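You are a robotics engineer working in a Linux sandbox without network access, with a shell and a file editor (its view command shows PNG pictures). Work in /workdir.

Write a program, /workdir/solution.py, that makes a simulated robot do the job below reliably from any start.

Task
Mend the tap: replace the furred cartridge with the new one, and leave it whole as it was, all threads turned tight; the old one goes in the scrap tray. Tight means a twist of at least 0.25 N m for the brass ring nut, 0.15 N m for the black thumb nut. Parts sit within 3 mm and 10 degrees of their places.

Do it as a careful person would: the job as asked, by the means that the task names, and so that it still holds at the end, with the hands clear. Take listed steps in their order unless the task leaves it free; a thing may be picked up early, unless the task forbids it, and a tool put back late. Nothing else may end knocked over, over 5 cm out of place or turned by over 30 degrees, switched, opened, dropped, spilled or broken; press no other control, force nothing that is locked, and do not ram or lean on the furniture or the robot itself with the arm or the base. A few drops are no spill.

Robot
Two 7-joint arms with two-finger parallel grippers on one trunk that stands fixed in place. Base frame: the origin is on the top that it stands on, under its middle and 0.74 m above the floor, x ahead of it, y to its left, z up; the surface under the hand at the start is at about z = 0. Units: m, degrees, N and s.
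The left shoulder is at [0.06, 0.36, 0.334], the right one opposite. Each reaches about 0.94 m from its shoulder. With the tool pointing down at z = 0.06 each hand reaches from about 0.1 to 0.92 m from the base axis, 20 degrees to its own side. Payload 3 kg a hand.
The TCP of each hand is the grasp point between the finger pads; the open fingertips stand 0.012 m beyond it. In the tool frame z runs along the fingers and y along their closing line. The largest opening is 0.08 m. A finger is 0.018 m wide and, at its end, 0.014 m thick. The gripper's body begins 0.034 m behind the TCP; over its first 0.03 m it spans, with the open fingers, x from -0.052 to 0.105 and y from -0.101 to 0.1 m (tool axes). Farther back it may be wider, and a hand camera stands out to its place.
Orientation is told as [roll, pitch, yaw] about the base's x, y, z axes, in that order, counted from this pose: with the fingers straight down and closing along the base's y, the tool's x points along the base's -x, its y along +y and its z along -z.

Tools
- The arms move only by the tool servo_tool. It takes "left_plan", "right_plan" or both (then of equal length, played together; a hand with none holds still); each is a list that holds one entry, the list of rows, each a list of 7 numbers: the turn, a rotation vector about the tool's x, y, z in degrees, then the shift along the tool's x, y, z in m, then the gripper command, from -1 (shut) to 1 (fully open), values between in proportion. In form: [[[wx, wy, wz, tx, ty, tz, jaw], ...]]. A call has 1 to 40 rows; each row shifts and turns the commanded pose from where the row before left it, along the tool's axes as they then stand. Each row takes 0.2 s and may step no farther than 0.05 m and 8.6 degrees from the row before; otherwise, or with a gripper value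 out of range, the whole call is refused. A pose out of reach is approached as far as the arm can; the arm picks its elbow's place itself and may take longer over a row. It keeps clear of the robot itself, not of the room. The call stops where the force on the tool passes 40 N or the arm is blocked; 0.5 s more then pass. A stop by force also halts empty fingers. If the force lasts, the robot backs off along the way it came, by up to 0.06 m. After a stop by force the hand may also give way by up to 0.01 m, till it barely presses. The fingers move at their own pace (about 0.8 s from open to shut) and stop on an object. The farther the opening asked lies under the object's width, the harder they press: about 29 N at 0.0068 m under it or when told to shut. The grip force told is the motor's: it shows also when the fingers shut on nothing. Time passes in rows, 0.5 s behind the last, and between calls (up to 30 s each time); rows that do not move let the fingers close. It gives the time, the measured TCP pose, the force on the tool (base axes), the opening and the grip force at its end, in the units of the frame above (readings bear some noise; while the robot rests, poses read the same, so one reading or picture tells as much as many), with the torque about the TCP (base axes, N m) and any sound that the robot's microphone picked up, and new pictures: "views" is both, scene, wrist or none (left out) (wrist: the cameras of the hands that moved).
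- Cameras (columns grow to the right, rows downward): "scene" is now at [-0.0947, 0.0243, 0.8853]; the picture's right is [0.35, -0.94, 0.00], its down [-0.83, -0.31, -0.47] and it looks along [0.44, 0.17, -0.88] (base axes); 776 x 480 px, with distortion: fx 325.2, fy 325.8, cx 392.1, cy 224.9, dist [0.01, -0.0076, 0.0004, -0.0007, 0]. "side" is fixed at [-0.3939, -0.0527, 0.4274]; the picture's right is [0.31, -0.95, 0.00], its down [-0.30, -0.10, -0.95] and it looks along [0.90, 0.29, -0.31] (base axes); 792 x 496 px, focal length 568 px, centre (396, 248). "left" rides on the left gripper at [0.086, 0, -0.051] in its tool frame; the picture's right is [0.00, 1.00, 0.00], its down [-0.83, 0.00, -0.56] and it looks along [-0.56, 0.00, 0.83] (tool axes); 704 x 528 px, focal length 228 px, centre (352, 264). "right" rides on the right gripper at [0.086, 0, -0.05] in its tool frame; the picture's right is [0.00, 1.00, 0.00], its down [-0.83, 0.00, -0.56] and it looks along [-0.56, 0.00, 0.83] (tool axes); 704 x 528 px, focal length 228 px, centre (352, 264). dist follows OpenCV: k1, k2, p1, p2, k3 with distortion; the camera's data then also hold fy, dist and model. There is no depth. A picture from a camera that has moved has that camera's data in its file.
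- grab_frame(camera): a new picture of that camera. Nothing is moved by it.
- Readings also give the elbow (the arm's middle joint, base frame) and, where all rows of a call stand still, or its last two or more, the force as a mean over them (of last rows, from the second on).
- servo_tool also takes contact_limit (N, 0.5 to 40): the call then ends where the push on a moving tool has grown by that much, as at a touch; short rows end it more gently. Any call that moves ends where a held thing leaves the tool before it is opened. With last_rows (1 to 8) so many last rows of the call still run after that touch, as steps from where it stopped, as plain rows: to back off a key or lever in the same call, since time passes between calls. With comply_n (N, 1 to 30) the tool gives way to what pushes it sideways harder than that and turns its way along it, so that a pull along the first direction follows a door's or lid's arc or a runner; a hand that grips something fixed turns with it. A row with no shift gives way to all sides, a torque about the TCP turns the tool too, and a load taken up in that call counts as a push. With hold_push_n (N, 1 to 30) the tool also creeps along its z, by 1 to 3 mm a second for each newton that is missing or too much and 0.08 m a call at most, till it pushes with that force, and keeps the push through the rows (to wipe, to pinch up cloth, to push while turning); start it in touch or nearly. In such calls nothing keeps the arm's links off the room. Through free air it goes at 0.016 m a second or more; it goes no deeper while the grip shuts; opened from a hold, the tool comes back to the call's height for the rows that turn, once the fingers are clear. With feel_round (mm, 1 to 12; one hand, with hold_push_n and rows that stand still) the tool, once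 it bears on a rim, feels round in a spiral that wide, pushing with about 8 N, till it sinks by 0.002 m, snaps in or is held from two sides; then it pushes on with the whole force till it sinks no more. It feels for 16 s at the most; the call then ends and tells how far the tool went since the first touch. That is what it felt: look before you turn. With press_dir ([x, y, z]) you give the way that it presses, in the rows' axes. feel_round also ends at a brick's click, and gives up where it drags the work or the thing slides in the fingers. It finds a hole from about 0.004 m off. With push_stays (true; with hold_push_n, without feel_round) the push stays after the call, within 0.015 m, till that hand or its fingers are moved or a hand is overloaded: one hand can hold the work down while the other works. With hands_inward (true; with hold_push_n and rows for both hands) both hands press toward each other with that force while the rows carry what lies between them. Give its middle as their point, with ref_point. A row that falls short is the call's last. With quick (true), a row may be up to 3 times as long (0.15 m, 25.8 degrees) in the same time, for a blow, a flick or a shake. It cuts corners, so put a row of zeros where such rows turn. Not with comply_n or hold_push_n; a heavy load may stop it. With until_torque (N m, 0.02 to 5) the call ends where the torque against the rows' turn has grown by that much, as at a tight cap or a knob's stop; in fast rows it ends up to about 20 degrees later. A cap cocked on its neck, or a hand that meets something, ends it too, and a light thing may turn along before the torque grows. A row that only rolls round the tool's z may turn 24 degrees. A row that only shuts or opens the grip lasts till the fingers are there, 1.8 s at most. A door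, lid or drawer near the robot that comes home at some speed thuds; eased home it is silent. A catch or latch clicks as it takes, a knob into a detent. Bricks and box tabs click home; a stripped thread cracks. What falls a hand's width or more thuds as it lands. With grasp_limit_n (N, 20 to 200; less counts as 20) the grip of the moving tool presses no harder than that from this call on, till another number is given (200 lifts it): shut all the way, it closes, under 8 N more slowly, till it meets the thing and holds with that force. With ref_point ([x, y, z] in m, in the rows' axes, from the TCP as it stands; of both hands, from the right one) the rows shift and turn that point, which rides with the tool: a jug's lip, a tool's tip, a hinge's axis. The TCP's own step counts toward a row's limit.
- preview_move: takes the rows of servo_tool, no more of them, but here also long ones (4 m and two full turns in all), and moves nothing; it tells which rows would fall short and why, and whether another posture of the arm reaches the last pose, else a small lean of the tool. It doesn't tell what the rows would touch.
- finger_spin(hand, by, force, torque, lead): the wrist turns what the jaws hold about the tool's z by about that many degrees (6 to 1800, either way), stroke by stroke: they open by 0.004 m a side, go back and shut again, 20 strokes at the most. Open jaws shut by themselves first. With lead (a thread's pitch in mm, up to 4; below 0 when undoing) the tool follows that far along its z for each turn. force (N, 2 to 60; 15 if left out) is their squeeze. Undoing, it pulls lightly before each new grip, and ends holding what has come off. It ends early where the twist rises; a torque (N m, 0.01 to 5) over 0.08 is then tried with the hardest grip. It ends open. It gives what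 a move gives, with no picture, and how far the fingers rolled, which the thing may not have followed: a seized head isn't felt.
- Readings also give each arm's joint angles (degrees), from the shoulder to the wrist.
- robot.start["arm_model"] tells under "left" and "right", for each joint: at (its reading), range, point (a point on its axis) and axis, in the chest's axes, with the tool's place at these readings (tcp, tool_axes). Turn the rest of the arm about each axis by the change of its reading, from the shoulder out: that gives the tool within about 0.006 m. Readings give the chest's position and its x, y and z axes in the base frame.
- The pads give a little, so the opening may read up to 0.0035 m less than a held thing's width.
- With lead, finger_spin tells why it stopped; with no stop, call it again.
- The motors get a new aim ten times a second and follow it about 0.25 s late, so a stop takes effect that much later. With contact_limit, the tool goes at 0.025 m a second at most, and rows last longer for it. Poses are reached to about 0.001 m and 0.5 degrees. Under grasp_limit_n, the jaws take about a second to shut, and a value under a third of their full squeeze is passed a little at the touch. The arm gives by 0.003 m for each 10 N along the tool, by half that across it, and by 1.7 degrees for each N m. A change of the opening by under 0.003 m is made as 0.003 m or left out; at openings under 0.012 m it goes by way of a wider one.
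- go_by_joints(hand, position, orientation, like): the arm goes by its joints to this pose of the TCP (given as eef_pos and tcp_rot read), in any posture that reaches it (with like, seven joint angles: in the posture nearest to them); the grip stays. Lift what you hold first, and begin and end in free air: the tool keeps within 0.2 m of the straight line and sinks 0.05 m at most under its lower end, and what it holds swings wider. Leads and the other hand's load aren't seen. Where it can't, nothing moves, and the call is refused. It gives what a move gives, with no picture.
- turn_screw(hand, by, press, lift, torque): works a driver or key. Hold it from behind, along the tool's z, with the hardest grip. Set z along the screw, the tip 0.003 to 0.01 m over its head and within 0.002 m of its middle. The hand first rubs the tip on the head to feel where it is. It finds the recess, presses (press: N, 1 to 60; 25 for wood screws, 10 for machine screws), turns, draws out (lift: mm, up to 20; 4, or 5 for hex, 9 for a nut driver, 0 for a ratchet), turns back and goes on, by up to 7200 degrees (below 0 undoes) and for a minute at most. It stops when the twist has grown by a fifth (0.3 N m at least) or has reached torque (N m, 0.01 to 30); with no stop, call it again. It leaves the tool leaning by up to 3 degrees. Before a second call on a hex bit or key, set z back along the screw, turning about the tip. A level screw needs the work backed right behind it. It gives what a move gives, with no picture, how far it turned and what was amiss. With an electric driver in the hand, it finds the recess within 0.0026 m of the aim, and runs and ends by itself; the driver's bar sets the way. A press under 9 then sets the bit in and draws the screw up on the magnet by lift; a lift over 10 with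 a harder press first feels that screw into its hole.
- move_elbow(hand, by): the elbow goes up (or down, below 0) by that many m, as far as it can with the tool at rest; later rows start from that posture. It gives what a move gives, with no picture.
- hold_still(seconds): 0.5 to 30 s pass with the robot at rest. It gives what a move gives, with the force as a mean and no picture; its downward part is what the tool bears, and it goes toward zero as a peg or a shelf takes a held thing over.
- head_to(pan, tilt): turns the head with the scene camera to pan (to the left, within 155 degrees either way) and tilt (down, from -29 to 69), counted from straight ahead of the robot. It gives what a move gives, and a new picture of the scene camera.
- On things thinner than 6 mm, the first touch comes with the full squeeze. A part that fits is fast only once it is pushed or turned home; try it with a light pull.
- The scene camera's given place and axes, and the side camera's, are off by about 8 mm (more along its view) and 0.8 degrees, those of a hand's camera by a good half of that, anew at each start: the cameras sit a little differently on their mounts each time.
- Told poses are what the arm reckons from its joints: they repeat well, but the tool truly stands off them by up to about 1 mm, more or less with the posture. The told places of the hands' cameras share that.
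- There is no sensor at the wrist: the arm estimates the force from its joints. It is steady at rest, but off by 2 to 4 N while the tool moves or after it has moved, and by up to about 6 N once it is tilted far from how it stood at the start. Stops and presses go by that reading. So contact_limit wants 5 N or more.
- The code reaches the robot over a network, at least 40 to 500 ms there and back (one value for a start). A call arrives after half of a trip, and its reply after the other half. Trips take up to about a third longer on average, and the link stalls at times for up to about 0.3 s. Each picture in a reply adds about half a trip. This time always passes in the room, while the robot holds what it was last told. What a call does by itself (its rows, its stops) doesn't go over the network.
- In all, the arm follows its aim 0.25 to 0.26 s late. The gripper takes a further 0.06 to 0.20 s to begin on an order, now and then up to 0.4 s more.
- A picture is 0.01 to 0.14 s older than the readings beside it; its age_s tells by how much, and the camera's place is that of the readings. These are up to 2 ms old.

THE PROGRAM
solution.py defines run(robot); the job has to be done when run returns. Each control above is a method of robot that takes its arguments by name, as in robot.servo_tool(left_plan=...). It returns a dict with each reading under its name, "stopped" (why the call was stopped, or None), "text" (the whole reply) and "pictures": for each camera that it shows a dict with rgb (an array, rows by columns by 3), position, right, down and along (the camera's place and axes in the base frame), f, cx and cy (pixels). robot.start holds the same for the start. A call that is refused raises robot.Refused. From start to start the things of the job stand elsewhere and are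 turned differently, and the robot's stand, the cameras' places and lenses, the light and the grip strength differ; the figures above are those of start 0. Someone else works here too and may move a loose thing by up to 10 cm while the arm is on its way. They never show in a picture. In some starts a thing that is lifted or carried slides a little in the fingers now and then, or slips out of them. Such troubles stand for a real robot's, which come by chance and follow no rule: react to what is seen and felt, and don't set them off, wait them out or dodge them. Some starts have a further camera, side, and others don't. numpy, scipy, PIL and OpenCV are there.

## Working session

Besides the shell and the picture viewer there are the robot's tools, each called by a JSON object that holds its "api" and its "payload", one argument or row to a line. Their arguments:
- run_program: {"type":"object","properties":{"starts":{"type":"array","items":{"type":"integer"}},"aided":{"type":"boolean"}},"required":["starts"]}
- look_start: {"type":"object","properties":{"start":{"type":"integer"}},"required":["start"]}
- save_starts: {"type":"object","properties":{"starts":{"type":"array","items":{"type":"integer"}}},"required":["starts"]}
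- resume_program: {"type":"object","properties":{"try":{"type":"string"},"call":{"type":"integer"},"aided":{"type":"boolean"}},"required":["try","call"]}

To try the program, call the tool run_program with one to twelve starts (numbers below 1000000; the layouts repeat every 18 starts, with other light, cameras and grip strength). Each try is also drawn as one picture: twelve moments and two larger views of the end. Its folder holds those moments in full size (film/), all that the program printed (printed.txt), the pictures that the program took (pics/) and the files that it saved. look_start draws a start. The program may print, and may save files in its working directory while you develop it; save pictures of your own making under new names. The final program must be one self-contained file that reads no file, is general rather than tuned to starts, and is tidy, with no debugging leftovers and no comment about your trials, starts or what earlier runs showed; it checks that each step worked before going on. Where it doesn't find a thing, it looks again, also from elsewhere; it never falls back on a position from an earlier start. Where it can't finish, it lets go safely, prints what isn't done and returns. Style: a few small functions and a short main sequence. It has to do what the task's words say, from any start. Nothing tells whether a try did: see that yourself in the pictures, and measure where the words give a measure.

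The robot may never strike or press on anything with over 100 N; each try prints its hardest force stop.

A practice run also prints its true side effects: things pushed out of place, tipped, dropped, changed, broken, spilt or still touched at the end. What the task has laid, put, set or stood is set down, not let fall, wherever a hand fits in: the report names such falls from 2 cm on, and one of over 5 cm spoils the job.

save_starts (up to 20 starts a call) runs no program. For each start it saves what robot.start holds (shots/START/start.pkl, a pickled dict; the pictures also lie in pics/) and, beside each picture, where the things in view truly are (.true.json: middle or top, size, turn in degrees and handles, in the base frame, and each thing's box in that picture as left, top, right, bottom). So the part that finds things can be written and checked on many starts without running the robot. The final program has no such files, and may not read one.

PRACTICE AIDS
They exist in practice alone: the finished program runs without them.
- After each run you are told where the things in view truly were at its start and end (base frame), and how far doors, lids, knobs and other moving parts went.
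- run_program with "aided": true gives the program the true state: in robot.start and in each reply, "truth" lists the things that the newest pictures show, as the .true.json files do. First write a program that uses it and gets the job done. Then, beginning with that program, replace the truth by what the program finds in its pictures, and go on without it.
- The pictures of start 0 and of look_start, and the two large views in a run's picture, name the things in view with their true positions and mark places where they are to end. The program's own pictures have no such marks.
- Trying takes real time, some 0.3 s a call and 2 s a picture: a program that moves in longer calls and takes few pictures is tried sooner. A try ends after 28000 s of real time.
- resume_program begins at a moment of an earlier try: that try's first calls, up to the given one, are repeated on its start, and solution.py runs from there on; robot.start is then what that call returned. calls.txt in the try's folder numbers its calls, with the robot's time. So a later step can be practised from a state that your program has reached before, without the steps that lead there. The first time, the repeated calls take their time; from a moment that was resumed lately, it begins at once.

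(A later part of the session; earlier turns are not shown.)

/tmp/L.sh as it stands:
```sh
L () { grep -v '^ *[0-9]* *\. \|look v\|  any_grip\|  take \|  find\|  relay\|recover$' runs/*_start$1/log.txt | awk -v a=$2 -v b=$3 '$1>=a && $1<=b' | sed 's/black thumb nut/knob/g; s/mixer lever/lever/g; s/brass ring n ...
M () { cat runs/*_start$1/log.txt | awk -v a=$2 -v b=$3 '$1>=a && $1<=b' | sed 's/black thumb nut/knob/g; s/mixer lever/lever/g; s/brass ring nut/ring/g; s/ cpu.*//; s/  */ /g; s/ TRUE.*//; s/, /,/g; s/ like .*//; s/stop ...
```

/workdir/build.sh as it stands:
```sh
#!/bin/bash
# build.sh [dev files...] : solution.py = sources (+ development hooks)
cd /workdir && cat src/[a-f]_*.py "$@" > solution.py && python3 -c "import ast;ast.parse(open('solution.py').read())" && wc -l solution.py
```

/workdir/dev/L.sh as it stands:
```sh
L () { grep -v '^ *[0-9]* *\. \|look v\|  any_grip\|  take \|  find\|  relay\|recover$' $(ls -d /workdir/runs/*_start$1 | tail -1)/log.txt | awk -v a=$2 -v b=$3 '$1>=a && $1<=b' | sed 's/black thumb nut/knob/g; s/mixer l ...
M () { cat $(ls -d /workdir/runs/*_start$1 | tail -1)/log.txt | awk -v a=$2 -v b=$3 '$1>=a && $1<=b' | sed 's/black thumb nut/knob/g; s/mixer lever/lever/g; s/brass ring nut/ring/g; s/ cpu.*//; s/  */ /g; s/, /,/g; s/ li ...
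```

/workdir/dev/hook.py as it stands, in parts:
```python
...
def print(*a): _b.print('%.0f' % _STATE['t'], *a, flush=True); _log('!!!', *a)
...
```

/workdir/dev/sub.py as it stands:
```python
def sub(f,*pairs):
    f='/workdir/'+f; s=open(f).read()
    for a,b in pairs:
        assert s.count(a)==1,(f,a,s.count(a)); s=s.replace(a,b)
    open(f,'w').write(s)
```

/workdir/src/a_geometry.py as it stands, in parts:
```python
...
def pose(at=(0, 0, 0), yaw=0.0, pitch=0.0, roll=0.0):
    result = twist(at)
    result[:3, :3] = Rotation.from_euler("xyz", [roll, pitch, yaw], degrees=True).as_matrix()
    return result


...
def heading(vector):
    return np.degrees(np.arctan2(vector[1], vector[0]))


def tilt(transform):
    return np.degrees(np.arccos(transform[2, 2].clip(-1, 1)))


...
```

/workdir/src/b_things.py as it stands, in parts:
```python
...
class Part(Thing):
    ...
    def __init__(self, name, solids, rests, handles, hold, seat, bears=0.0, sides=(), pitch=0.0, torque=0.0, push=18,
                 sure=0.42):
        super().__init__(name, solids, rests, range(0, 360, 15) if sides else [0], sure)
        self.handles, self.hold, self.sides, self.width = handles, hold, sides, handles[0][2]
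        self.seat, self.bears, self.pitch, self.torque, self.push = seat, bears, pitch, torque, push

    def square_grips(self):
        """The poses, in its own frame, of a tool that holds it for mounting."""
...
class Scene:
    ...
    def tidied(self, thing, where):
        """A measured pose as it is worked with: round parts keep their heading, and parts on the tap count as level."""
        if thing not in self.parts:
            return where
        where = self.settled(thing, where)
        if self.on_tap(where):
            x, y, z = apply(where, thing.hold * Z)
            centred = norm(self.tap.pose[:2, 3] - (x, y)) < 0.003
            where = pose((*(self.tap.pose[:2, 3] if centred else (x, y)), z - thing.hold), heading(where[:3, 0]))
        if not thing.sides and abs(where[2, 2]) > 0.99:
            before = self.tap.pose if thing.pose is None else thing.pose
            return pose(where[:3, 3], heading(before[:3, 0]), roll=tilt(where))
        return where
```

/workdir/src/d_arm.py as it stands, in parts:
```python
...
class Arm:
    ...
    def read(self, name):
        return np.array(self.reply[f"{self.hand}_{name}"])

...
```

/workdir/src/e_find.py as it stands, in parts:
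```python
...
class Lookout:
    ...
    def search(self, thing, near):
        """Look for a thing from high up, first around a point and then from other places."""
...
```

```bash
cd /workdir; source dev/L.sh; M 177 555 660 170 | grep -v "look v" | cut -c1-150; L 178 800 920
```

```text
 556 . r creep (624.1 -299.4 75.0 y-161 t0) gap 30.9 F [0.8,-3.2,0.9] q [4,28,2,123,-2,30,-12] 
 558 . r creep (624.1 -298.9 63.0 y-160 t0) gap 30.9 F [2.2,-1.0,-0.7] q [4,29,2,123,-2,28,-12] 
 560 . r rows (623.6 -299.1 62.8 y-160 t0) gap 8.5 F [1.8,-0.8,0.3] q [4,29,2,123,-2,28,-13] 
 562 . r rows (622.9 -299.7 152.7 y-160 t0) gap 8.5 F [0.8,-1.0,-0.8] q [4,18,2,124,-1,38,-13] 
 565 . r joints (317.2 -191.6 199.6 y-135 t0) gap 8.5 F [3.2,-3.0,-0.8] q [33,-31,0,171,1,40,-13] 
 565 = grasp [-0.1 -0. 0.3] tilt 0.8 turn 0.8 share 0.57 (317.0 -191.3 136.6 y-45 t0) 
 565 insert (318.3 -191.3 141.0 y-135 t180)
 568 . r creep (318.6 -191.3 162.4 y-135 t0) gap 8.5 F [-0.3,0.6,-1.7] q [32,-23,1,172,1,30,-13] STOP9 changed by as much as was asked; the 
 571 . r creep (318.9 -191.0 146.6 y-135 t0) gap 8.5 F [-0.3,-1.7,-0.7] q [32,-19,1,172,0,27,-12] STOP15 changed by as much as was asked; the 
 589 . r feel (318.9 -191.1 140.8 y-134 t1) gap 8.5 F [-17.5,-3.6,11.9] q [31,-17,2,172,0,26,-12] 
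 591 . r creep (319.0 -190.9 140.7 y-134 t0) gap 8.5 F [1.5,0.1,0.4] q [32,-18,2,172,0,26,-13] STOP3 changed by as much as was asked; the 
 593 . r creep (318.9 -190.8 140.7 y-134 t0) gap 8.5 F [2.1,-0.5,1.0] q [32,-18,2,172,0,26,-12] STOP10 changed by as much as was asked; the 
 594 . r rows (318.9 -190.8 140.6 y-134 t0) gap 30.6 F [2.0,-0.8,0.5] q [32,-17,2,172,0,26,-12] 
 597 . r rows (319.1 -191.1 200.2 y-134 t0) gap 30.6 F [0.3,-1.5,-0.1] q [32,-30,2,170,1,40,-13] 
 597 = confirm new cartridge@(318.3 -191.3 80.1 y-44 t0) share 0.53 
 597 !!! Trying again: the new cartridge is not on its seat.
 597 recover
 598 . r rows (318.9 -191.0 200.2 y-134 t0) gap 52.4 F [0.3,-1.7,0.2] q [32,-30,2,170,1,40,-13] 
 600 . r rows (319.2 -189.9 235.9 y-134 t0) gap 52.4 F [1.3,-1.3,-0.5] q [32,-36,2,168,1,48,-13] 
 600 fit_on new cartridge@(318.3 -191.3 80.1 y-44 t0)
 600 take new cartridge@(318.3 -191.3 80.1 y-44 t0)
 601 . r rows (319.3 -189.9 236.0 y-134 t0) gap 31.6 F [1.4,-1.3,-0.4] q [32,-36,2,168,1,48,-13] 
 604 . r joints (318.3 -191.2 199.6 y-44 t0) gap 31.6 F [0.9,-0.5,0.4] q [34,-30,-1,170,-1,40,-102] 
 604 = confirm new cartridge@(318.3 -191.3 77.6 y-44 t0) share 0.52 
 607 . r creep (318.1 -191.5 153.1 y-44 t0) gap 31.6 F [0.7,-1.7,2.3] q [34,-21,-1,172,0,28,-103] 
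 610 . r creep (318.1 -191.3 141.6 y-44 t0) gap 31.6 F [-0.7,-0.5,0.9] q [34,-18,-1,172,-1,26,-102] 
 611 . r rows (318.0 -191.3 140.4 y-44 t0) gap 31.6 F [0.9,-1.1,0.3] q [34,-18,0,173,-1,25,-102] 
 612 . r rows (318.0 -191.3 140.3 y-44 t0) gap 8.5 F [0.8,-1.3,0.2] q [34,-18,0,173,-1,25,-102] 
 614 . r rows (317.8 -191.5 200.1 y-44 t0) gap 8.5 F [1.0,-0.1,-0.5] q [34,-31,-1,171,-1,40,-102] 
 614 = grasp [-2.3 0. 2.1] tilt 2.0 turn 2.0 share 0.53 (318.0 -191.7 137.1 y-44 t0) 
 614 insert (318.3 -191.3 141.0 y-45 t180)
 617 . r creep (318.0 -191.3 150.5 y-45 t0) gap 8.5 F [1.5,-1.5,2.4] q [34,-20,-1,173,-1,27,-101] 
 620 . r creep (318.4 -191.4 140.3 y-45 t0) gap 8.5 F [2.4,0.0,1.8] q [34,-18,-1,172,-1,25,-101] STOP11 changed by as much as was asked; the 
 623 . r creep (318.9 -191.2 140.4 y-45 t0) gap 8.5 F [2.2,0.2,2.1] q [34,-17,-1,172,-1,26,-102] STOP11 changed by as much as was asked; the 
 624 . r rows (318.8 -191.3 140.3 y-45 t0) gap 30.6 F [1.8,-0.1,1.1] q [34,-17,-1,172,-1,26,-102] 
 626 . r rows (318.3 -191.2 200.0 y-45 t0) gap 30.6 F [1.3,-0.2,-0.5] q [34,-30,-1,170,-1,40,-102] 
 626 = confirm new cartridge@(318.3 -191.3 78.4 y-45 t0) share 0.51 
 626 fit_on ring@(572.4 -556.2 0.1 y-144 t0)
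 626 take ring@(572.4 -556.2 0.1 y-144 t0)
 628 . r rows (318.4 -191.2 199.8 y-45 t0) gap 70.4 F [1.3,-0.2,-0.5] q [34,-30,-1,170,-1,40,-102] 
 630 . r joints (572.5 -556.7 109.1 y-108 t0) gap 70.4 F [0.5,-0.4,0.1] q [-21,21,0,127,0,32,-93] 
 630 = confirm ring@(572.3 -556.6 0.1 y-144 t0) share 0.61 
 634 . r creep (572.4 -556.3 30.3 y-108 t0) gap 70.4 F [0.0,-0.4,0.0] q [-21,32,0,126,0,23,-93] 
 637 . r creep (572.7 -556.3 20.2 y-108 t0) gap 70.4 F [-0.9,0.0,1.5] q [-21,33,0,125,0,22,-93] 
 638 . r rows (572.7 -556.5 19.2 y-108 t0) gap 70.4 F [0.4,-0.8,0.9] q [-21,33,0,125,0,21,-93] 
 640 . r rows (572.6 -556.8 19.2 y-108 t0) gap 48.3 F [0.7,-1.5,1.3] q [-21,33,0,125,0,21,-93] 
 643 . r rows (572.2 -556.6 108.6 y-108 t0) gap 48.3 F [0.0,-0.8,-0.8] q [-22,21,1,128,0,31,-93] 
 645 . r joints (317.8 -191.5 199.6 y-63 t0) gap 48.3 F [1.3,-1.0,-0.8] q [33,-30,0,170,0,40,-84] 
 645 = grasp [-1.7 -0.1 0.9] tilt 0.6 turn 0.7 share 0.60 (317.8 -191.6 180.6 y-99 t0) 
 645 insert (318.3 -191.3 121.0 y-63 t180)
 648 . r creep (318.6 -191.4 140.6 y-63 t0) gap 48.3 F [1.3,2.0,0.5] q [34,-18,-1,173,0,25,-84] 
 651 . r creep (318.4 -191.4 127.9 y-63 t0) gap 48.3 F [1.3,0.0,-0.3] q [33,-14,0,172,-1,22,-84] 
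 651 tighten ring@(318.3 -191.3 107.0 y-45 t0)
 652 . r rows (318.4 -191.4 128.0 y-63 t0) gap 60.2 F [1.4,0.0,0.7] q [33,-14,0,172,-1,22,-84] 
 654 . r rows (317.9 -191.2 127.5 y-1 t0) gap 60.2 F [1.3,-1.8,0.1] q [43,-15,-12,172,-8,22,-140] 
 655 . r rows (318.8 -191.8 126.6 y-1 t0) gap 60.2 F [1.2,-2.3,0.3] q [43,-14,-13,172,-8,22,-140] 
 656 . r rows (318.1 -190.4 125.4 y-1 t0) gap 60.2 F [2.0,-1.3,-1.0] q [44,-14,-13,173,-8,21,-141] 
 657 . r rows (317.8 -191.6 126.5 y-1 t0) gap 60.2 F [1.8,-0.2,-0.8] q [43,-14,-12,172,-8,22,-140] 
 658 . r rows (318.9 -191.7 126.5 y-1 t0) gap 60.2 F [1.9,-0.2,0.3] q [43,-14,-13,172,-8,22,-140] 
 806 = confirm ring@(338.5 212.0 100.8 y-136 t0) share 0.72 
 806 fit_on chrome cover@(555.9 420.1 0.1 y-108 t0)
 811 = confirm chrome cover@(555.3 419.4 0.1 y-108 t0) share 0.68 
 823 !!! Trying again: the jaws did not get what they were to take.
 828 fit_on chrome cover@(555.3 419.4 0.1 y-108 t0)
 831 = confirm chrome cover share 0.00 
 831 inspect chrome cover [555, 419, 0]
 844 = recognise chrome cover None share 0.00 
 844 search chrome cover [555, 419, 0]
 856 inspect chrome cover [464, 418, 0]
 870 = recognise chrome cover (464.4 416.1 0.1 y-136 t0) share 0.63 
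 870 !!! Trying again: the chrome cover is not where it was.
 883 fit_on chrome cover@(464.4 416.1 0.1 y-136 t0)
 888 = confirm chrome cover@(463.9 416.5 0.1 y-136 t0) share 0.65 
 911 = grasp [-0.6 -0.1 1.7] tilt 0.1 turn 0.2 share 0.64 (338.3 211.8 173.4 y-136 t0) 
 911 insert (338.5 212.0 124.5 y152 t180)
```

```bash
cd /workdir && python3 - <<'E'
exec(open('/workdir/dev/sub.py').read())
sub('src/b_things.py',
('''            before = self.tap.pose if thing.pose is None else thing.pose
            return pose(where[:3, 3], heading(before[:3, 0]), roll=tilt(where))
''','''            if thing.pose is not None:
                thing.last_heading = heading(thing.pose[:3, 0])
            return pose(where[:3, 3], thing.last_heading, roll=tilt(where))
'''),
('''        self.seat, self.bears, self.pitch, self.torque, self.push = seat, bears, pitch, torque, push
''','''        self.seat, self.bears, self.pitch, self.torque, self.push = seat, bears, pitch, torque, push
        self.last_heading = 0.0
'''))
E
./build.sh dev/hook.py
```

```text
1567 solution.py
```

{"api": "run_program", "payload": {
  "starts": [5003,12844,23771,48120,77015,130007,256311,399998,512345,640202,777781,901236]
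}}

```text
start 5003: the program ran to its end; ended at 911 s after 306 calls; force stops 0; side effects: none; picture: runs/040_start5003/film.png
truly, at the start (base frame, m): cartridge middle [0.559, 0.327, 0.04], turned 173.0 degrees; mixer lever middle [0.318, 0.19, 0.139], turned -135.0 degrees; chrome cover middle [0.339, 0.212, 0.112], turned -135.0 degrees; black thumb nut middle [0.339, 0.212, 0.158], turned -135.0 degrees; mixer scrap top [0.148, 0.035, 0.004], turned -135.0 degrees; leaflet middle [0.592, -0.053, 0.133], turned -134.0 degrees
truly, at the end (base frame, m): cartridge middle [0.339, 0.213, 0.117], turned -135.0 degrees; mixer lever middle [0.318, 0.19, 0.139], turned -135.0 degrees; chrome cover middle [0.339, 0.212, 0.112], turned -135.0 degrees; black thumb nut middle [0.339, 0.212, 0.158], turned -41.0 degrees; furred cartridge middle [0.148, 0.034, 0.044], turned 144.0 degrees; mixer scrap top [0.149, 0.035, 0.004], turned -135.0 degrees; scrap tray middle [0.149, 0.035, 0.015], turned -135.0 degrees; leaflet middle [0.592, -0.053, 0.133], turned -134.0 degrees
905 The tap is mended.

start 12844: the program ran to its end; ended at 946 s after 351 calls; force stops 0; side effects: none; picture: runs/040_start12844/film.png
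truly, at the start (base frame, m): cartridge middle [0.22, -0.266, 0.04], turned -53.0 degrees; mixer lever middle [0.34, -0.212, 0.139], turned -45.0 degrees; chrome cover middle [0.318, -0.191, 0.112], turned -45.0 degrees; black thumb nut middle [0.318, -0.191, 0.158], turned -45.0 degrees; mixer scrap top [0.495, -0.382, 0.004], turned -45.0 degrees; leaflet middle [0.592, -0.084, 0.133], turned -27.0 degrees; scrap tray middle [0.495, -0.382, 0.015], turned -45.0 degrees
truly, at the end (base frame, m): cartridge middle [0.317, -0.192, 0.117], turned -45.0 degrees; mixer lever middle [0.34, -0.213, 0.139], turned -45.0 degrees; chrome cover middle [0.318, -0.191, 0.112], turned -45.0 degrees; black thumb nut middle [0.318, -0.191, 0.158], turned 51.0 degrees; furred cartridge middle [0.496, -0.383, 0.044], turned -72.0 degrees; mixer scrap top [0.495, -0.382, 0.004], turned -45.0 degrees; leaflet middle [0.592, -0.084, 0.133], turned -27.0 degrees; scrap tray middle [0.495, -0.382, 0.015], turned -45.0 degrees
940 The tap is mended.

start 23771: the program ran to its end; ended at 904 s after 304 calls; force stops 0; side effects: none; picture: runs/040_start23771/film.png
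truly, at the start (base frame, m): cartridge middle [0.511, 0.407, 0.04], turned 29.0 degrees; mixer lever middle [0.353, 0.226, 0.139], turned -135.0 degrees; chrome cover middle [0.375, 0.247, 0.112], turned -135.0 degrees; black thumb nut middle [0.375, 0.247, 0.158], turned -135.0 degrees; mixer scrap top [0.184, 0.071, 0.004], turned -135.0 degrees; leaflet middle [0.606, 0.057, 0.133], turned -140.0 degrees
truly, at the end (base frame, m): cartridge middle [0.374, 0.248, 0.117], turned -135.0 degrees; mixer lever middle [0.353, 0.225, 0.139], turned -135.0 degrees; chrome cover middle [0.375, 0.247, 0.112], turned -135.0 degrees; black thumb nut middle [0.375, 0.247, 0.158], turned -48.0 degrees; furred cartridge middle [0.184, 0.072, 0.044], turned 180.0 degrees; mixer scrap top [0.184, 0.071, 0.004], turned -135.0 degrees; leaflet middle [0.606, 0.057, 0.133], turned -140.0 degrees; scrap tray middle [0.184, 0.071, 0.015], turned -135.0 degrees
898 The tap is mended.

start 48120: the program ran to its end; ended at 929 s after 315 calls; force stops 0; side effects: none; picture: runs/040_start48120/film.png
truly, at the start (base frame, m): cartridge middle [0.166, -0.071, 0.04], turned 124.0 degrees; mixer lever middle [0.34, -0.212, 0.139], turned -45.0 degrees; chrome cover middle [0.318, -0.191, 0.112], turned -45.0 degrees; black thumb nut middle [0.318, -0.191, 0.158], turned -45.0 degrees; mixer scrap top [0.495, -0.382, 0.004], turned -45.0 degrees; leaflet middle [0.582, -0.022, 0.133], turned -26.0 degrees; scrap tray middle [0.495, -0.382, 0.015], turned -45.0 degrees
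truly, at the end (base frame, m): cartridge middle [0.317, -0.192, 0.117], turned -45.0 degrees; mixer lever middle [0.34, -0.213, 0.139], turned -45.0 degrees; chrome cover middle [0.318, -0.191, 0.112], turned -46.0 degrees; black thumb nut middle [0.318, -0.191, 0.158], turned 52.0 degrees; mixer scrap top [0.495, -0.382, 0.004], turned -45.0 degrees; leaflet middle [0.582, -0.022, 0.133], turned -26.0 degrees; scrap tray middle [0.495, -0.382, 0.015], turned -45.0 degrees
923 The tap is mended.

start 77015: the program ran to its end; ended at 934 s after 316 calls; force stops 0; side effects: none; picture: runs/040_start77015/film.png
truly, at the start (base frame, m): cartridge middle [0.511, 0.407, 0.04], turned 29.0 degrees; mixer lever middle [0.353, 0.226, 0.139], turned -135.0 degrees; chrome cover middle [0.375, 0.247, 0.112], turned -135.0 degrees; black thumb nut middle [0.375, 0.247, 0.158], turned -135.0 degrees; mixer scrap top [0.184, 0.071, 0.004], turned -135.0 degrees; leaflet middle [0.606, 0.057, 0.133], turned -140.0 degrees
truly, at the end (base frame, m): cartridge middle [0.374, 0.248, 0.117], turned -136.0 degrees; mixer lever middle [0.353, 0.226, 0.139], turned -136.0 degrees; chrome cover middle [0.375, 0.247, 0.112], turned -135.0 degrees; black thumb nut middle [0.375, 0.247, 0.158], turned -60.0 degrees; furred cartridge middle [0.183, 0.07, 0.044], turned -180.0 degrees; mixer scrap top [0.184, 0.071, 0.004], turned -135.0 degrees; leaflet middle [0.606, 0.057, 0.133], turned -140.0 degrees; scrap tray middle [0.184, 0.071, 0.015], turned -135.0 degrees
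929 The tap is mended.

start 130007: the program ran to its end; ended at 1220 s after 370 calls; force stops 0; side effects: none; picture: runs/040_start130007/film.png
truly, at the start (base frame, m): cartridge middle [0.511, 0.407, 0.04], turned 29.0 degrees; mixer lever middle [0.353, 0.226, 0.139], turned -135.0 degrees; chrome cover middle [0.375, 0.247, 0.112], turned -135.0 degrees; black thumb nut middle [0.375, 0.247, 0.158], turned -135.0 degrees; mixer scrap top [0.184, 0.071, 0.004], turned -135.0 degrees; leaflet middle [0.606, 0.057, 0.133], turned -140.0 degrees
truly, at the end (base frame, m): cartridge middle [0.374, 0.248, 0.117], turned -135.0 degrees; mixer lever middle [0.353, 0.226, 0.139], turned -136.0 degrees; chrome cover middle [0.375, 0.247, 0.112], turned -135.0 degrees; black thumb nut middle [0.375, 0.247, 0.158], turned -47.0 degrees; furred cartridge middle [0.184, 0.071, 0.044], turned -179.0 degrees; mixer scrap top [0.184, 0.071, 0.004], turned -135.0 degrees; leaflet middle [0.606, 0.057, 0.133], turned -140.0 degrees; scrap tray middle [0.184, 0.071, 0.015], turned -135.0 degrees
617 Trying again: the new cartridge slipped.
690 Trying again: the new cartridge slipped.
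1213 The tap is mended.

start 256311: the program ran to its end; ended at 935 s after 314 calls; force stops 0; side effects: none; picture: runs/040_start256311/film.png
truly, at the start (base frame, m): cartridge middle [0.47, 0.339, 0.04], turned 40.0 degrees; mixer lever middle [0.353, 0.226, 0.139], turned -135.0 degrees; chrome cover middle [0.375, 0.247, 0.112], turned -135.0 degrees; black thumb nut middle [0.375, 0.247, 0.158], turned -135.0 degrees; mixer scrap top [0.184, 0.071, 0.004], turned -135.0 degrees; leaflet middle [0.494, -0.022, 0.133], turned -128.0 degrees
truly, at the end (base frame, m): cartridge middle [0.374, 0.248, 0.117], turned -136.0 degrees; mixer lever middle [0.353, 0.226, 0.139], turned -136.0 degrees; chrome cover middle [0.375, 0.247, 0.112], turned -135.0 degrees; black thumb nut middle [0.375, 0.247, 0.158], turned -87.0 degrees; furred cartridge middle [0.184, 0.071, 0.044], turned 180.0 degrees; mixer scrap top [0.184, 0.071, 0.004], turned -135.0 degrees; leaflet middle [0.494, -0.022, 0.133], turned -128.0 degrees; scrap tray middle [0.184, 0.071, 0.015], turned -135.0 degrees
929 The tap is mended.

start 399998: the program ran to its end; ended at 964 s after 328 calls; force stops 0; side effects: none; picture: runs/040_start399998/film.png
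truly, at the start (base frame, m): cartridge middle [0.474, 0.271, 0.04], turned 94.0 degrees; mixer lever middle [0.353, 0.226, 0.139], turned -135.0 degrees; chrome cover middle [0.375, 0.247, 0.112], turned -135.0 degrees; black thumb nut middle [0.375, 0.247, 0.158], turned -135.0 degrees; mixer scrap top [0.184, 0.071, 0.004], turned -135.0 degrees; leaflet middle [0.607, -0.009, 0.133], turned -132.0 degrees
truly, at the end (base frame, m): cartridge middle [0.374, 0.248, 0.117], turned -135.0 degrees; mixer lever middle [0.353, 0.225, 0.139], turned -135.0 degrees; chrome cover middle [0.375, 0.247, 0.112], turned -135.0 degrees; black thumb nut middle [0.375, 0.247, 0.158], turned -57.0 degrees; furred cartridge middle [0.185, 0.071, 0.044], turned 180.0 degrees; mixer scrap top [0.184, 0.071, 0.004], turned -135.0 degrees; scrap tray middle [0.184, 0.071, 0.015], turned -135.0 degrees; leaflet middle [0.607, -0.009, 0.133], turned -132.0 degrees
699 Trying again: the chrome cover slipped.
959 The tap is mended.

start 512345: the program ran to its end; ended at 914 s after 313 calls; force stops 0; side effects: none; picture: runs/040_start512345/film.png
truly, at the start (base frame, m): cartridge middle [0.511, 0.407, 0.04], turned 29.0 degrees; mixer lever middle [0.353, 0.226, 0.139], turned -135.0 degrees; chrome cover middle [0.375, 0.247, 0.112], turned -135.0 degrees; black thumb nut middle [0.375, 0.247, 0.158], turned -135.0 degrees; mixer scrap top [0.184, 0.071, 0.004], turned -135.0 degrees; leaflet middle [0.606, 0.057, 0.133], turned -140.0 degrees
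truly, at the end (base frame, m): cartridge middle [0.374, 0.248, 0.117], turned -135.0 degrees; mixer lever middle [0.353, 0.226, 0.139], turned -135.0 degrees; chrome cover middle [0.375, 0.247, 0.112], turned -135.0 degrees; black thumb nut middle [0.375, 0.247, 0.158], turned -48.0 degrees; furred cartridge middle [0.185, 0.07, 0.044], turned -180.0 degrees; mixer scrap top [0.184, 0.071, 0.004], turned -135.0 degrees; leaflet middle [0.606, 0.057, 0.133], turned -140.0 degrees; scrap tray middle [0.184, 0.071, 0.015], turned -135.0 degrees
909 The tap is mended.

start 640202: the program ran to its end; ended at 927 s after 314 calls; force stops 0; side effects: none; picture: runs/040_start640202/film.png
truly, at the start (base frame, m): cartridge middle [0.447, 0.387, 0.04], turned -95.0 degrees; mixer lever middle [0.353, 0.226, 0.139], turned -135.0 degrees; chrome cover middle [0.375, 0.247, 0.112], turned -135.0 degrees; black thumb nut middle [0.375, 0.247, 0.158], turned -135.0 degrees; mixer scrap top [0.184, 0.071, 0.004], turned -135.0 degrees; leaflet middle [0.581, 0.06, 0.133], turned -123.0 degrees
truly, at the end (base frame, m): cartridge middle [0.374, 0.248, 0.117], turned -135.0 degrees; mixer lever middle [0.353, 0.226, 0.139], turned -136.0 degrees; chrome cover middle [0.375, 0.247, 0.112], turned -134.0 degrees; black thumb nut middle [0.375, 0.247, 0.158], turned 5.0 degrees; furred cartridge middle [0.185, 0.07, 0.044], turned 180.0 degrees; mixer scrap top [0.184, 0.071, 0.004], turned -135.0 degrees; leaflet middle [0.581, 0.06, 0.133], turned -123.0 degrees; scrap tray middle [0.184, 0.071, 0.015], turned -135.0 degrees
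922 The tap is mended.

start 777781: the program ran to its end; ended at 969 s after 308 calls; force stops 0; side effects: none; picture: runs/040_start777781/film.png
truly, at the start (base frame, m): cartridge middle [0.424, 0.401, 0.04], turned 69.0 degrees; mixer lever middle [0.353, 0.226, 0.139], turned -135.0 degrees; chrome cover middle [0.375, 0.247, 0.112], turned -135.0 degrees; black thumb nut middle [0.375, 0.247, 0.158], turned -135.0 degrees; mixer scrap top [0.184, 0.071, 0.004], turned -135.0 degrees; leaflet middle [0.588, 0.072, 0.133], turned -152.0 degrees
truly, at the end (base frame, m): cartridge middle [0.374, 0.249, 0.117], turned -135.0 degrees; mixer lever middle [0.353, 0.226, 0.139], turned -135.0 degrees; chrome cover middle [0.375, 0.247, 0.112], turned -135.0 degrees; black thumb nut middle [0.375, 0.247, 0.158], turned -11.0 degrees; furred cartridge middle [0.184, 0.07, 0.044], turned 180.0 degrees; mixer scrap top [0.184, 0.071, 0.004], turned -135.0 degrees; leaflet middle [0.588, 0.072, 0.133], turned -152.0 degrees; scrap tray middle [0.184, 0.071, 0.015], turned -135.0 degrees
963 The tap is mended.

start 901236: the program ran to its end; ended at 969 s after 343 calls; force stops 0; side effects: none; picture: runs/040_start901236/film.png
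truly, at the start (base frame, m): cartridge middle [0.433, 0.15, 0.04], turned -156.0 degrees; mixer lever middle [0.353, 0.226, 0.139], turned -135.0 degrees; chrome cover middle [0.375, 0.247, 0.112], turned -135.0 degrees; black thumb nut middle [0.375, 0.247, 0.158], turned -135.0 degrees; mixer scrap top [0.184, 0.071, 0.004], turned -135.0 degrees; leaflet middle [0.676, 0.07, 0.133], turned -136.0 degrees
truly, at the end (base frame, m): cartridge middle [0.374, 0.248, 0.117], turned -135.0 degrees; mixer lever middle [0.353, 0.226, 0.139], turned -136.0 degrees; chrome cover middle [0.375, 0.247, 0.112], turned -135.0 degrees; black thumb nut middle [0.375, 0.247, 0.158], turned -58.0 degrees; furred cartridge middle [0.184, 0.07, 0.044], turned -179.0 degrees; mixer scrap top [0.184, 0.071, 0.004], turned -135.0 degrees; scrap tray middle [0.184, 0.071, 0.015], turned -135.0 degrees; leaflet middle [0.676, 0.07, 0.133], turned -136.0 degrees
964 The tap is mended.
```

```bash
cd /workdir; cat > dev/spins.py <<'E'
import sys,re
for d in sys.argv[1:]:
    out=[]; on=False
    for l in open(d+'/log.txt'):
        if ' tighten ' in l: on=True; out.append('|')
        elif 'unscrew' in l: on=False
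        elif on and ' spin ' in l:
            r=re.search(r'rolled: ([-\d.]+)',l).group(1)
            out.append('%d%s'%(float(r),'T' if 'torque asked' in l else '' if re.search(r'\]\s+\[.fingers',l) else '?'))
    print(d[9:],' '.join(out))
E
python3 dev/spins.py runs/037* runs/039* runs/040*; source dev/L.sh; L 130007 590 800 | cut -c1-130
```

```text
start158 | 360 360 360 1T 90 | 360 360 360 2T 47T
start159 | 360 360 317T 2T 90 | 360 360 360 2T 90
start160 | 360 360 317T 1T 16T | 360 360 360 1T 90
start161 | 360 360 318T 1T 90 | 360 360 360 110T 1T 63T
start162 | 360 360 331T 1T 90 | 360 360 360 2T 90
start163 | 360 360 360 2T 90 | 360 360 360 2T 90
start164 | 360 280? 360 78T 1T 90 | 360 360 360 2T 90
start165 | 360 360 360 273T 1T 90 | 360 360 318T 2T 90
start166 | 360 360 329T 183T 0T 90 | 360 360 360 18T 1T
start167 | 360 360 360 1T 73T | 360 360 360 17T 90
start168 | 360 360 318T 1T 70T | 360 360 360 2T 90
start169 | 360 360 360 1T 90 | 360 360 323T 1T 90
start170 | 360 360 360 1T 90 | 360 360 323T 1T 90
start171 | 360 360 319T 1T 90 | 360 360 360 2T 90
start172 | 360 360 360 2T 90 | 360 360 360 241T 2T 90
start173 | 360 360 360 2T 90 | 360 360 323T 2T 90
start174 | 360 360 360 1T 90 | 360 360 360 17T 90
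start175 | 360 360 318T 1T 90 | 360 360 360 2T 90
start176 | 360 360 323T 21T 90 | 360 360 360 2T 90
start177 | 360 360 336T 0T 90 | 360 360 360 2T 90
start178 | 360 360 330T 1T 90 | 360 360 360 1T 90
start179 | 360 360 360 2T 90 | 360 360 360 2T 90
start180 | 360 360 335T 16T 90 | 360 360 323T 1T 90
start181 | 360 360 360 1T 90 | 360 360 360 2T 90
start12844 | 360 360 360 1T 90 | 360 360 360 2T 90
start130007 | 360 360 319T 17T 90 | 360 360 360 9T 90
start23771 | 360 360 360 2T 90 | 360 360 360 2T 90
start256311 | 360 360 319T 2T 90 | 360 360 360 2T 90
start399998 | 360 360 335T 1T 90 | 360 360 318T 2T 90
start48120 | 360 360 360 1T 90 | 360 360 360 2T 90
start5003 | 360 360 330T 1T 90 | 360 360 360 2T 90
start512345 | 360 360 319T 2T 90 | 360 360 360 2T 90
start640202 | 360 360 330T 2T 90 | 360 360 360 274T 17T 90
start77015 | 360 360 360 2T 90 | 360 360 323T 2T 12T
start777781 | 360 360 360 1T 90 | 360 360 323T 2T 90
start901236 | 360 360 333T 1T 90 | 360 360 323T 1T 90
 602 = confirm new cartridge@(509.9 409.2 0.0 y32 t0) share 0.59 
 617 !!! Trying again: the new cartridge slipped.
 624 search new cartridge [510, 409, 113]
 637 inspect new cartridge [509, 410, 0]
 652 = recognise new cartridge (509.6 409.7 0.0 y30 t0) share 0.54 
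 652 fit_on new cartridge@(509.6 409.7 0.0 y30 t0)
 672 = confirm new cartridge@(509.3 409.5 0.0 y30 t0) share 0.54 
 690 !!! Trying again: the new cartridge slipped.
 697 search new cartridge [509, 409, 153]
 708 inspect new cartridge [501, 418, 0]
 723 = recognise new cartridge (501.8 417.0 0.0 y27 t0) share 0.56 
 723 fit_on new cartridge@(501.8 417.0 0.0 y27 t0)
 743 = confirm new cartridge@(501.7 417.1 0.0 y29 t0) share 0.58 
 762 = grasp [ 0.1 -0. 4.6] tilt 2.5 turn 2.5 share 0.59 (374.5 248.2 137.0 y-135 t0) 
 762 insert (374.8 248.1 145.6 y45 t180)
 778 = confirm new cartridge@(374.9 248.1 78.1 y-135 t0) share 0.55 
 778 fit_on ring@(473.0 522.2 0.1 y-135 t0)
 783 = confirm ring@(472.9 522.9 0.1 y-135 t0) share 0.68 
```

```bash
cd /workdir && nproc && sed -n '1,200p' dev/sim.py | cut -c1-200 | tail -60
```

```text
2
            if norm(row[3:6])>.05 or norm(row[:3])>8.6: raise s.Refused('row')
            was,T=T,T@twist(row[3:6],np.radians(row[:3])); stop=None
            if x:=s.held[h]:
                w=T@x[1]; p=x[0]; low=w[2,3]-p.seat-p.bears*bool(p.pitch) if s.S.on_tap(w) else bottom(w,p.corners)-s.S.floor(p.middle(w))
                if low<-1e-4 and T[2,3]<was[2,3]-1e-5: T=raised(T,min(-low,was[2,3]-T[2,3])); stop='touch'
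                if p in s.screwed and T[2,3]>was[2,3]+.001: s.note('PULLED',p.name); return s.reply('force')
            elif s.gap[h]<.003 and 'press_dir' in o:
                d=(T-was)[:3,3]*(1,1,0)
                for p in s.S.parts:
                    if norm(d)>1e-4 and not s.S.on_tap(p.pose) and box_distance(apply(inv(T)@p.pose,p.points),(-.01,-.015,-.03),(.01,.015,.012))<.005:
                        n=p.pose[:3,2]@d/norm(d)
                        if p.high[2]<.05 and abs(n)>.6: p.pose=twist(.025*d/norm(d))@pose(p.pose[:3,3],heading(p.pose[:3,0]),roll=180*(n>0)); s.land(p,False); o.pop('press_dir',0)
                        else: p.pose=twist(d)@p.pose; s.land(p,False)
            q=s.A[h].refine(s.q[h],T)
            if q is None or (s.A[h].room(q)<0).any(): s.note('SHORT',h,P(T)); return s.reply()
            s.q[h]=q; stop=s.tick(h,.2) or stop; s.jaws(h,(row[6]+1)*.04)
            if stop: return s.reply(stop)
        return s.reply()
    def go_by_joints(s,hand,position,orientation,like):
        for q in np.linspace(s.q[hand],like,7)[1:]:
            s.q[hand]=q
            if stop:=s.tick(hand,.4): return s.reply(stop)
        return s.reply()
    def finger_spin(s,hand,by,**o):
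        s.t+=20; s.held[hand]=None; b=s.between(hand)
        if not b: return s.reply('the jaws hold nothing')
        p=b[0]; s.gap[hand]=b[1]+.008
        if by>0: s.screwed.add(p); s.tight.add(p); p.pose=s.S.seat(p); return dict(s.reply('torque asked'),**{'fingers rolled':1.0})
        s.screwed.discard(p); s.tight.discard(p); p.pose=raised(s.S.seat(p),p.bears); s.q[hand]=s.A[hand].refine(s.q[hand],raised(s.tool(hand),max(0,p.seat+p.bears+p.hold-s.tool(hand)[2,3]))); s.jaws(
    def head_to(s,**o): s.note('head_to'); return {'pictures':s.start['pictures']}
    def grab_frame(s,camera):
        s.t+=.7; T=s.tool(camera); C=np.eye(4); C[:3]=np.transpose([(0,1,0),(-.829,0,-.559),(-.559,0,.829),(.086,0,-.051)]); C=T@C
        u,v=np.meshgrid(np.arange(704.),np.arange(528.)); rays=np.stack([(u-351.5)/228,(v-263.5)/228,u*0+1],-1)@C[:3,:3].T; eye=C[:3,3]
        depth=np.where(rays[...,2]<-1e-3,-eye[2]/np.minimum(rays[...,2],-1e-3),99); l=apply(inv(s.S.tap.pose),eye+rays*depth[...,None])
        im=np.where(((abs(l[...,0])<.7)&(l[...,1]>-.36)&(l[...,1]<.49))[...,None],rgb('table'),(60,70,60))
        items=[(o,t.pose) for t in s.S.things if t is not s.S.wall for o in (s.walls if t is s.S.tray else t.solids)]+[(o,T) for o in gripper(s.gap[camera])]
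        for o,w in items:
            c=apply(inv(C)@w,o.corners)
            if c[:,2].max()<.01: continue
            px=c[:,:2]/np.maximum(c[:,2:],.002)*228+(351.5,263.5); x0,y0=(px.min(0)-1).clip(0,(704,528)).astype(int); x1,y1=(px.max(0)+2).clip(0,(704,528)).astype(int)
            if x1<=x0 or y1<=y0: continue
            n=o.planes[:,:3]@w[:3,:3].T; room=-(o.planes[:,:3]@apply(inv(w),eye)+o.planes[:,3]); rate=(rays[y0:y1,x0:x1]@n.T).astype(np.float32)+1e-9; k=room.astype(np.float32)/rate
            ent=np.where(rate<0,k,0); face=ent.argmax(-1); d=ent.max(-1); hit=(d<np.where(rate>0,k,9).min(-1))&(d<depth[y0:y1,x0:x1])&(d>0)
            col=np.array([rgb(o.colour,.25*(1-f[2])) if o.colour and (o.colour!='chrome' or f[2]>.5) else rgb('table',.7+.3*f[2]) for f in n])
            im[y0:y1,x0:x1][hit]=col[face[hit]]; depth[y0:y1,x0:x1][hit]=d[hit]
        im=cv2.GaussianBlur(im.clip(0,255).astype(np.uint8),(0,0),.6)
        return {'pictures':{camera:dict(rgb=im,position=eye,right=C[:3,0],down=C[:3,1],along=C[:3,2],f=228,cx=352,cy=264)}}
    def verdict(s):
        S=s.S; bad=[p.name for p in S.parts if p is not S.old and (apart(p.pose,S.seat(p))>.003 or p.sides and turned(p.pose,S.seat(p))>10)]+['loose']*(s.tight!={S.knob,S.ring})+['scrap']*(not S.in_tr
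        return 'OK' if not bad else 'FAILED %s'%bad
if __name__=='__main__':
    A=sys.argv; os.makedirs('/tmp/sim',exist_ok=True); os.chdir('/tmp/sim'); out=sys.stdout
    exec(open('/workdir/dev/hook.py').read().replace("cv2.imwrite(name + '.png'","os.environ.get('PICS') and cv2.imwrite(name + '.png'").replace("_b.print('%.0f' % _STATE['t'], *a, flush=True); ","_SA
    for n in range(int(A[1]),int(A[2])+1):
        os.makedirs(f'/tmp/sim/{n}',exist_ok=True); os.chdir(f'/tmp/sim/{n}'); _LOG=open('log.txt','w'); _STATE['n']=0; _SAID=[]; c=time.process_time()
        F=Fake(n,*[float(x) for x in (A[3:]+[0,0])[:2]])
        try: run(F); v=F.verdict()
        except Exception: v='CRASH '+traceback.format_exc()[-700:]
        odd=v!='OK' or any(w in x for x in F.notes for w in ('TOUCH','FALL','SHORT','PULLED'))
        _b.print(n,v,'t %.0f cpu %.0f'%(F.t,time.process_time()-c),'events',len(F.notes),*(['\n    '+x[:130] for x in _SAID[-7:]] if odd else []),flush=True)
```

```bash
cd /workdir && (OMP_NUM_THREADS=1 OPENBLAS_NUM_THREADS=1 python3 dev/sim.py 400 419 0.25 0.15 > /tmp/simA.txt 2>&1 & OMP_NUM_THREADS=1 OPENBLAS_NUM_THREADS=1 python3 dev/sim.py 420 439 0.25 0.15 > /tmp/simB.txt 2>&1; wait); cat /tmp/simA.txt /tmp/simB.txt | cut -c1-170
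```

```text
Still running in the background as job /tmp/bash_jobs.1000/3b124dfb973e (pid 7393).
```

```bash
cat /tmp/simA.txt /tmp/simB.txt | cut -c1-170
```

```text
400 OK t 708 cpu 87 events 3
401 OK t 669 cpu 85 events 2
402 OK t 891 cpu 111 events 3
403 OK t 558 cpu 57 events 1
404 OK t 572 cpu 67 events 2
405 OK t 591 cpu 89 events 4
406 FAILED ['black thumb nut', 'mixer lever', 'chrome cover', 'loose'] t 1516 cpu 467 events 1 
    797 Trying again: there was no room to take the chrome cover. 
    1075 Trying again: there was no room to take the chrome cover. 
    1337 Trying again: there was no room to take the chrome cover. 
    1438 Trying again: there was no room to take the chrome cover. 
    1483 Trying again: there was no room to take the chrome cover. 
    1510 Trying again: there was no room to take the chrome cover. 
    1510 Stopped: too much went wrong. Not done: fit on the chrome cover, fit on the mixer lever, fit on the black thumb nut.
407 FAILED ['black thumb nut', 'mixer lever', 'chrome cover', 'new cartridge', 'loose', 'scrap'] t 643 cpu 185 events 1 
    355 Trying again: there was no room to take the chrome cover. 
    442 Trying again: there was no room to take the chrome cover. 
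    487 Trying again: there was no room to take the chrome cover. 
    567 Trying again: there was no room to take the chrome cover. 
    611 Trying again: there was no room to take the chrome cover. 
    637 Trying again: there was no room to take the chrome cover. 
    637 Stopped: too much went wrong. Not done: take off the chrome cover, take off the brass ring nut, scrap the furred cartridge, fi
408 OK t 764 cpu 109 events 3
409 FAILED ['black thumb nut', 'mixer lever', 'chrome cover', 'brass ring nut', 'loose'] t 804 cpu 253 events 4 
    688 Trying again: there was no room to take the brass ring nut. 
    710 Trying again: there was no room to take the brass ring nut. 
    731 Trying again: there was no room to take the brass ring nut. 
    755 Trying again: there was no room to take the brass ring nut. 
    777 Trying again: there was no room to take the brass ring nut. 
    799 Trying again: there was no room to take the brass ring nut. 
    799 Stopped: too much went wrong. Not done: fit on the brass ring nut, fit on the chrome cover, fit on the mixer lever, fit on the
410 OK t 980 cpu 176 events 1
420 OK t 739 cpu 89 events 4
421 FAILED ['black thumb nut', 'mixer lever', 'chrome cover', 'brass ring nut', 'loose'] t 887 cpu 213 events 6 
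    745 Trying again: there was no room to take the brass ring nut. 
    775 Trying again: there was no room to take the brass ring nut. 
    802 Trying again: there was no room to take the brass ring nut. 
    828 Trying again: there was no room to take the brass ring nut. 
    855 Trying again: there was no room to take the brass ring nut. 
    882 Trying again: there was no room to take the brass ring nut. 
    882 Stopped: too much went wrong. Not done: fit on the brass ring nut, fit on the chrome cover, fit on the mixer lever, fit on the
422 OK t 637 cpu 82 events 2
423 OK t 509 cpu 41 events 0
424 OK t 902 cpu 107 events 3
425 OK t 572 cpu 59 events 2
```

```bash
cd /tmp/sim; S () { grep -v '^ *[0-9]* *\. \|look v\|  any_grip\|  take \|  find\|  relay\|recover$' $1/log.txt | awk -v a=$2 -v b=$3 '$1>=a && $1<=b' | sed 's/black thumb nut/knob/g; s/mixer lever/lever/g; s/brass ring nut/ring/g; s/  */ /g' | cut -c1-170; }; sed -n '1,45p' /workdir/dev/sim.py | cut -c1-260; for n in 406 407 409 421; do echo == $n; grep -m1 "recognise tap" $n/log.txt | cut -c1-100; t=$(grep -m1 "no room" $n/log.txt | awk '{print $1}'); S $n $((t-5)) $((t+60)) | head -14; done
```

```text
"""Kinematic stand-in with flat-coloured pictures: finds exceptions and dead ends. sim.py first last [p_slip] [p_move]"""
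import os; os.environ['OMP_NUM_THREADS']=os.environ['OPENBLAS_NUM_THREADS']='1'
exec(open('/workdir/dev/plan.py').read()); cv2.setNumThreads(1)
import traceback
def rgb(c,dark=0):
    a,b,g=np.add(COLOURS[c][0],(.55,-.19,4.3)); g-=dark; return np.exp([g+a,g,g+b])-12
class Fake:
    class Refused(Exception): pass
    def __init__(s,n,p_slip,p_move):
        s.rng=np.random.default_rng(n); s.J,s.S,s.T=job(n%18); s.start=s.J.robot.start; s.t=0; s.p_slip,s.p_move=p_slip,p_move
        s.A={a.hand:a for a in s.J.arms}; s.q={h:a.read('joint angles') for h,a in s.A.items()}; s.gap={h:.08 for h in s.A}
        s.held={h:None for h in s.A}; s.due={h:1e9 for h in s.A}; s.notes=[]; s.worst=1; s.tight=set(); s.screwed={s.S.knob,s.S.ring}
        s.moves=sorted(s.rng.uniform(60,600,s.rng.poisson(p_move))); s.shut={h:False for h in s.A}
        s.walls=[block(x,y,(0,29),'yellow') for x,y in (((-60,-58),(-50,50)),((58,60),(-50,50)),((-60,60),(-50,-48)),((-60,60),(48,50)))]+[block((-60,60),(-50,50),(0,4),'yellow')]
    def note(s,*a): s.notes.append('%.0f '%s.t+' '.join(map(str,a))); print('SIM',*a)
    def tool(s,h): return s.A[h].forward(s.q[h])[0]
    def reply(s,stopped=None):
        r={'t':s.t,'stopped':stopped,'text':'','pictures':{},'heard':'snap'}
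        for h in s.A:
            t=s.tool(h); r.update({h+'_joint angles':s.q[h].tolist(),h+'_eef_pos':t[:3,3].tolist(),h+'_finger_gap':s.gap[h],h+'_contact_force':[0,0,0],
              h+'_tcp_rot':Rotation.from_matrix((t@DOWN)[:3,:3]).as_euler('xyz',degrees=True).tolist()})
        return r
    def free(s,p,w):
        b=apply(w,p.points); ok=KDTree(s.S.obstacles(p)).query(b+.004*Z)[0].min()>.003 and s.S.from_edge(b).min()>0
        for t in s.S.things:
            if t is not p and t.pose is not None and t not in (s.S.wall,s.S.tray):
                l=apply(inv(t.pose),b+.001*Z); ok&=not any(((l@o.planes[:,:3].T+o.planes[:,3]).max(1)<0).any() for o in t.solids)
        return ok
    def land(s,p,scatter):
        if s.S.on_tap(p.pose) and (not scatter or p.pose[2,3]<.16):
            p.pose=pose((*s.S.tap.pose[:2,3],p.seat+p.bears*(p not in s.screwed and p is not s.S.cover)),heading(p.pose[:3,0])); return
        if not scatter:
            tip=32 if p.high[2]>.05 else 52; way=0 if tilt(p.pose)<tip else 180 if tilt(p.pose)>128 else 90
            z=p.pose[:3,2]; w=pose(p.pose[:3,3],heading(p.pose[:3,0]),roll=way) if way!=90 else pose(p.pose[:3,3],heading(z),90)@pose(yaw=heading(p.pose[2,:2]*(-1,-1))if p is s.S.lever else 0)
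            p.pose=raised(p.resting(w),s.S.floor(p.middle(w))); return
        for k in range(999):
            at=np.r_[p.pose[:2,3]+s.rng.normal(0,.03+k*.002,2),0]; w=twist(at)@pose(yaw=s.rng.uniform(0,360))@p.rests[s.rng.integers(len(p.rests)) if s.rng.random()<.4 else 0]
            if p not in (s.S.old,s.S.new) and s.rng.random()<.3: w=twist(at)@p.resting(pose(roll=180))
            w=raised(w,s.S.floor(p.middle(w)))
            if s.free(p,w): p.pose=w; return
    def tick(s,h,dt):
        s.t+=dt; a=s.A[h]
        for g,x in s.held.items():
            if x: x[0].pose=s.tool(g)@x[1]
        held=[x[0] for x in s.held.values() if x]
== 406
  591   = recognise tap (310.7 -190.2 0.0 y-44 t0) share 0.64  cpu 2.2
 591 survey
 591 = recognise tap (310.7 -190.2 0.0 y-44 t0) share 0.64 cpu 2.2
 532 = recognise chrome cover (381.0 -33.0 27.7 y-27 t88) share 0.90 cpu 3.4
 532 fit_on chrome cover@(381.0 -33.0 27.7 y-27 t88)
 532 = any_grip chrome cover@(381.0 -33.0 27.7 y-27 t88) None share 0.90 cpu 0.0
 532 make_room chrome cover@(381.0 -33.0 27.7 y-27 t88)
 532 drag chrome cover@(381.0 -33.0 27.7 y-27 t88)
 532 !!! Trying again: there was no room to take the chrome cover.
 535 search chrome cover [411, -133, 188]
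 544 inspect chrome cover [381, -34, 28]
 559 = recognise chrome cover None share 0.27 cpu 5.2
 559 inspect chrome cover [619, -200, 28]
 581 = recognise chrome cover None share 0.34 cpu 4.0
 581 inspect chrome cover [571, -176, 28]
== 407
 1516   = recognise tap (375.8 246.0 0.0 y-134 t0) share 0.59  cpu 2.2
 185 = recognise chrome cover (745.1 226.6 27.2 y-141 t79) share 0.69 cpu 4.1
 185 take_off chrome cover@(745.1 226.6 27.2 y-141 t79)
 185 = any_grip chrome cover@(745.1 226.6 27.2 y-141 t79) None share 0.69 cpu 0.0
 185 make_room chrome cover@(745.1 226.6 27.2 y-141 t79)
 185 drag chrome cover@(745.1 226.6 27.2 y-141 t79)
 185 !!! Trying again: there was no room to take the chrome cover.
 188 search chrome cover [703, 292, 148]
 197 inspect chrome cover [593, 167, 28]
 214 = recognise chrome cover None share 0.39 cpu 4.4
 214 inspect chrome cover [661, 224, 28]
 233 = recognise chrome cover (730.8 233.2 27.6 y-140 t86) share 0.59 cpu 3.4
 233 take_off chrome cover@(730.8 233.2 27.6 y-140 t86)
 233 = any_grip chrome cover@(730.8 233.2 27.6 y-140 t86) None share 0.59 cpu 0.0
 233 make_room chrome cover@(730.8 233.2 27.6 y-140 t86)
== 409
  764   = recognise tap (335.8 -180.6 0.0 y-44 t0) share 0.64  cpu 2.4
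 594 = recognise ring (300.4 -249.5 24.2 y-26 t90) share 0.85 cpu 7.2
 594 !!! Trying again: there was no room to take the ring.
 597 fit_on ring@(300.4 -249.5 24.2 y-26 t90)
 597 = any_grip ring@(300.4 -249.5 24.2 y-26 t90) None share 0.85 cpu 0.0
 597 make_room ring@(300.4 -249.5 24.2 y-26 t90)
 597 drag ring@(300.4 -249.5 24.2 y-26 t90)
 597 !!! Trying again: there was no room to take the ring.
 600 search ring [340, -250, 219]
 609 inspect ring [300, -250, 24]
 621 = recognise ring (300.3 -249.5 24.2 y-16 t90) share 0.83 cpu 7.0
 621 fit_on ring@(300.3 -249.5 24.2 y-16 t90)
 621 = any_grip ring@(300.3 -249.5 24.2 y-16 t90) None share 0.83 cpu 0.0
 621 make_room ring@(300.3 -249.5 24.2 y-16 t90)
 621 drag ring@(300.3 -249.5 24.2 y-16 t90)
== 421
  739   = recognise tap (356.6 244.9 -0.0 y-134 t0) share 0.63  cpu 2.4
 221 = recognise chrome cover (385.0 113.9 0.1 y-135 t0) share 0.80 cpu 7.4
 221 !!! Trying again: there was no room to take the chrome cover.
 225 take_off chrome cover@(385.0 113.9 0.1 y-135 t0)
 225 take_off ring@(375.0 247.0 102.0 y-135 t0)
 229 = confirm ring@(375.0 247.0 101.8 y-135 t0) share 0.92 cpu 0.3
 237 unscrew ring@(375.0 247.0 101.8 y-135 t0)
 260 put
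 262 = bare True [557, 465, 0]
 274 = confirm ring@(556.6 464.8 0.1 y-90 t0) share 0.97 cpu 0.2
 274 scrap furred cartridge@(375.0 247.0 78.0 y-135 t0)
 278 = confirm furred cartridge@(375.0 247.0 78.3 y-135 t0) share 0.63 cpu 0.3
```

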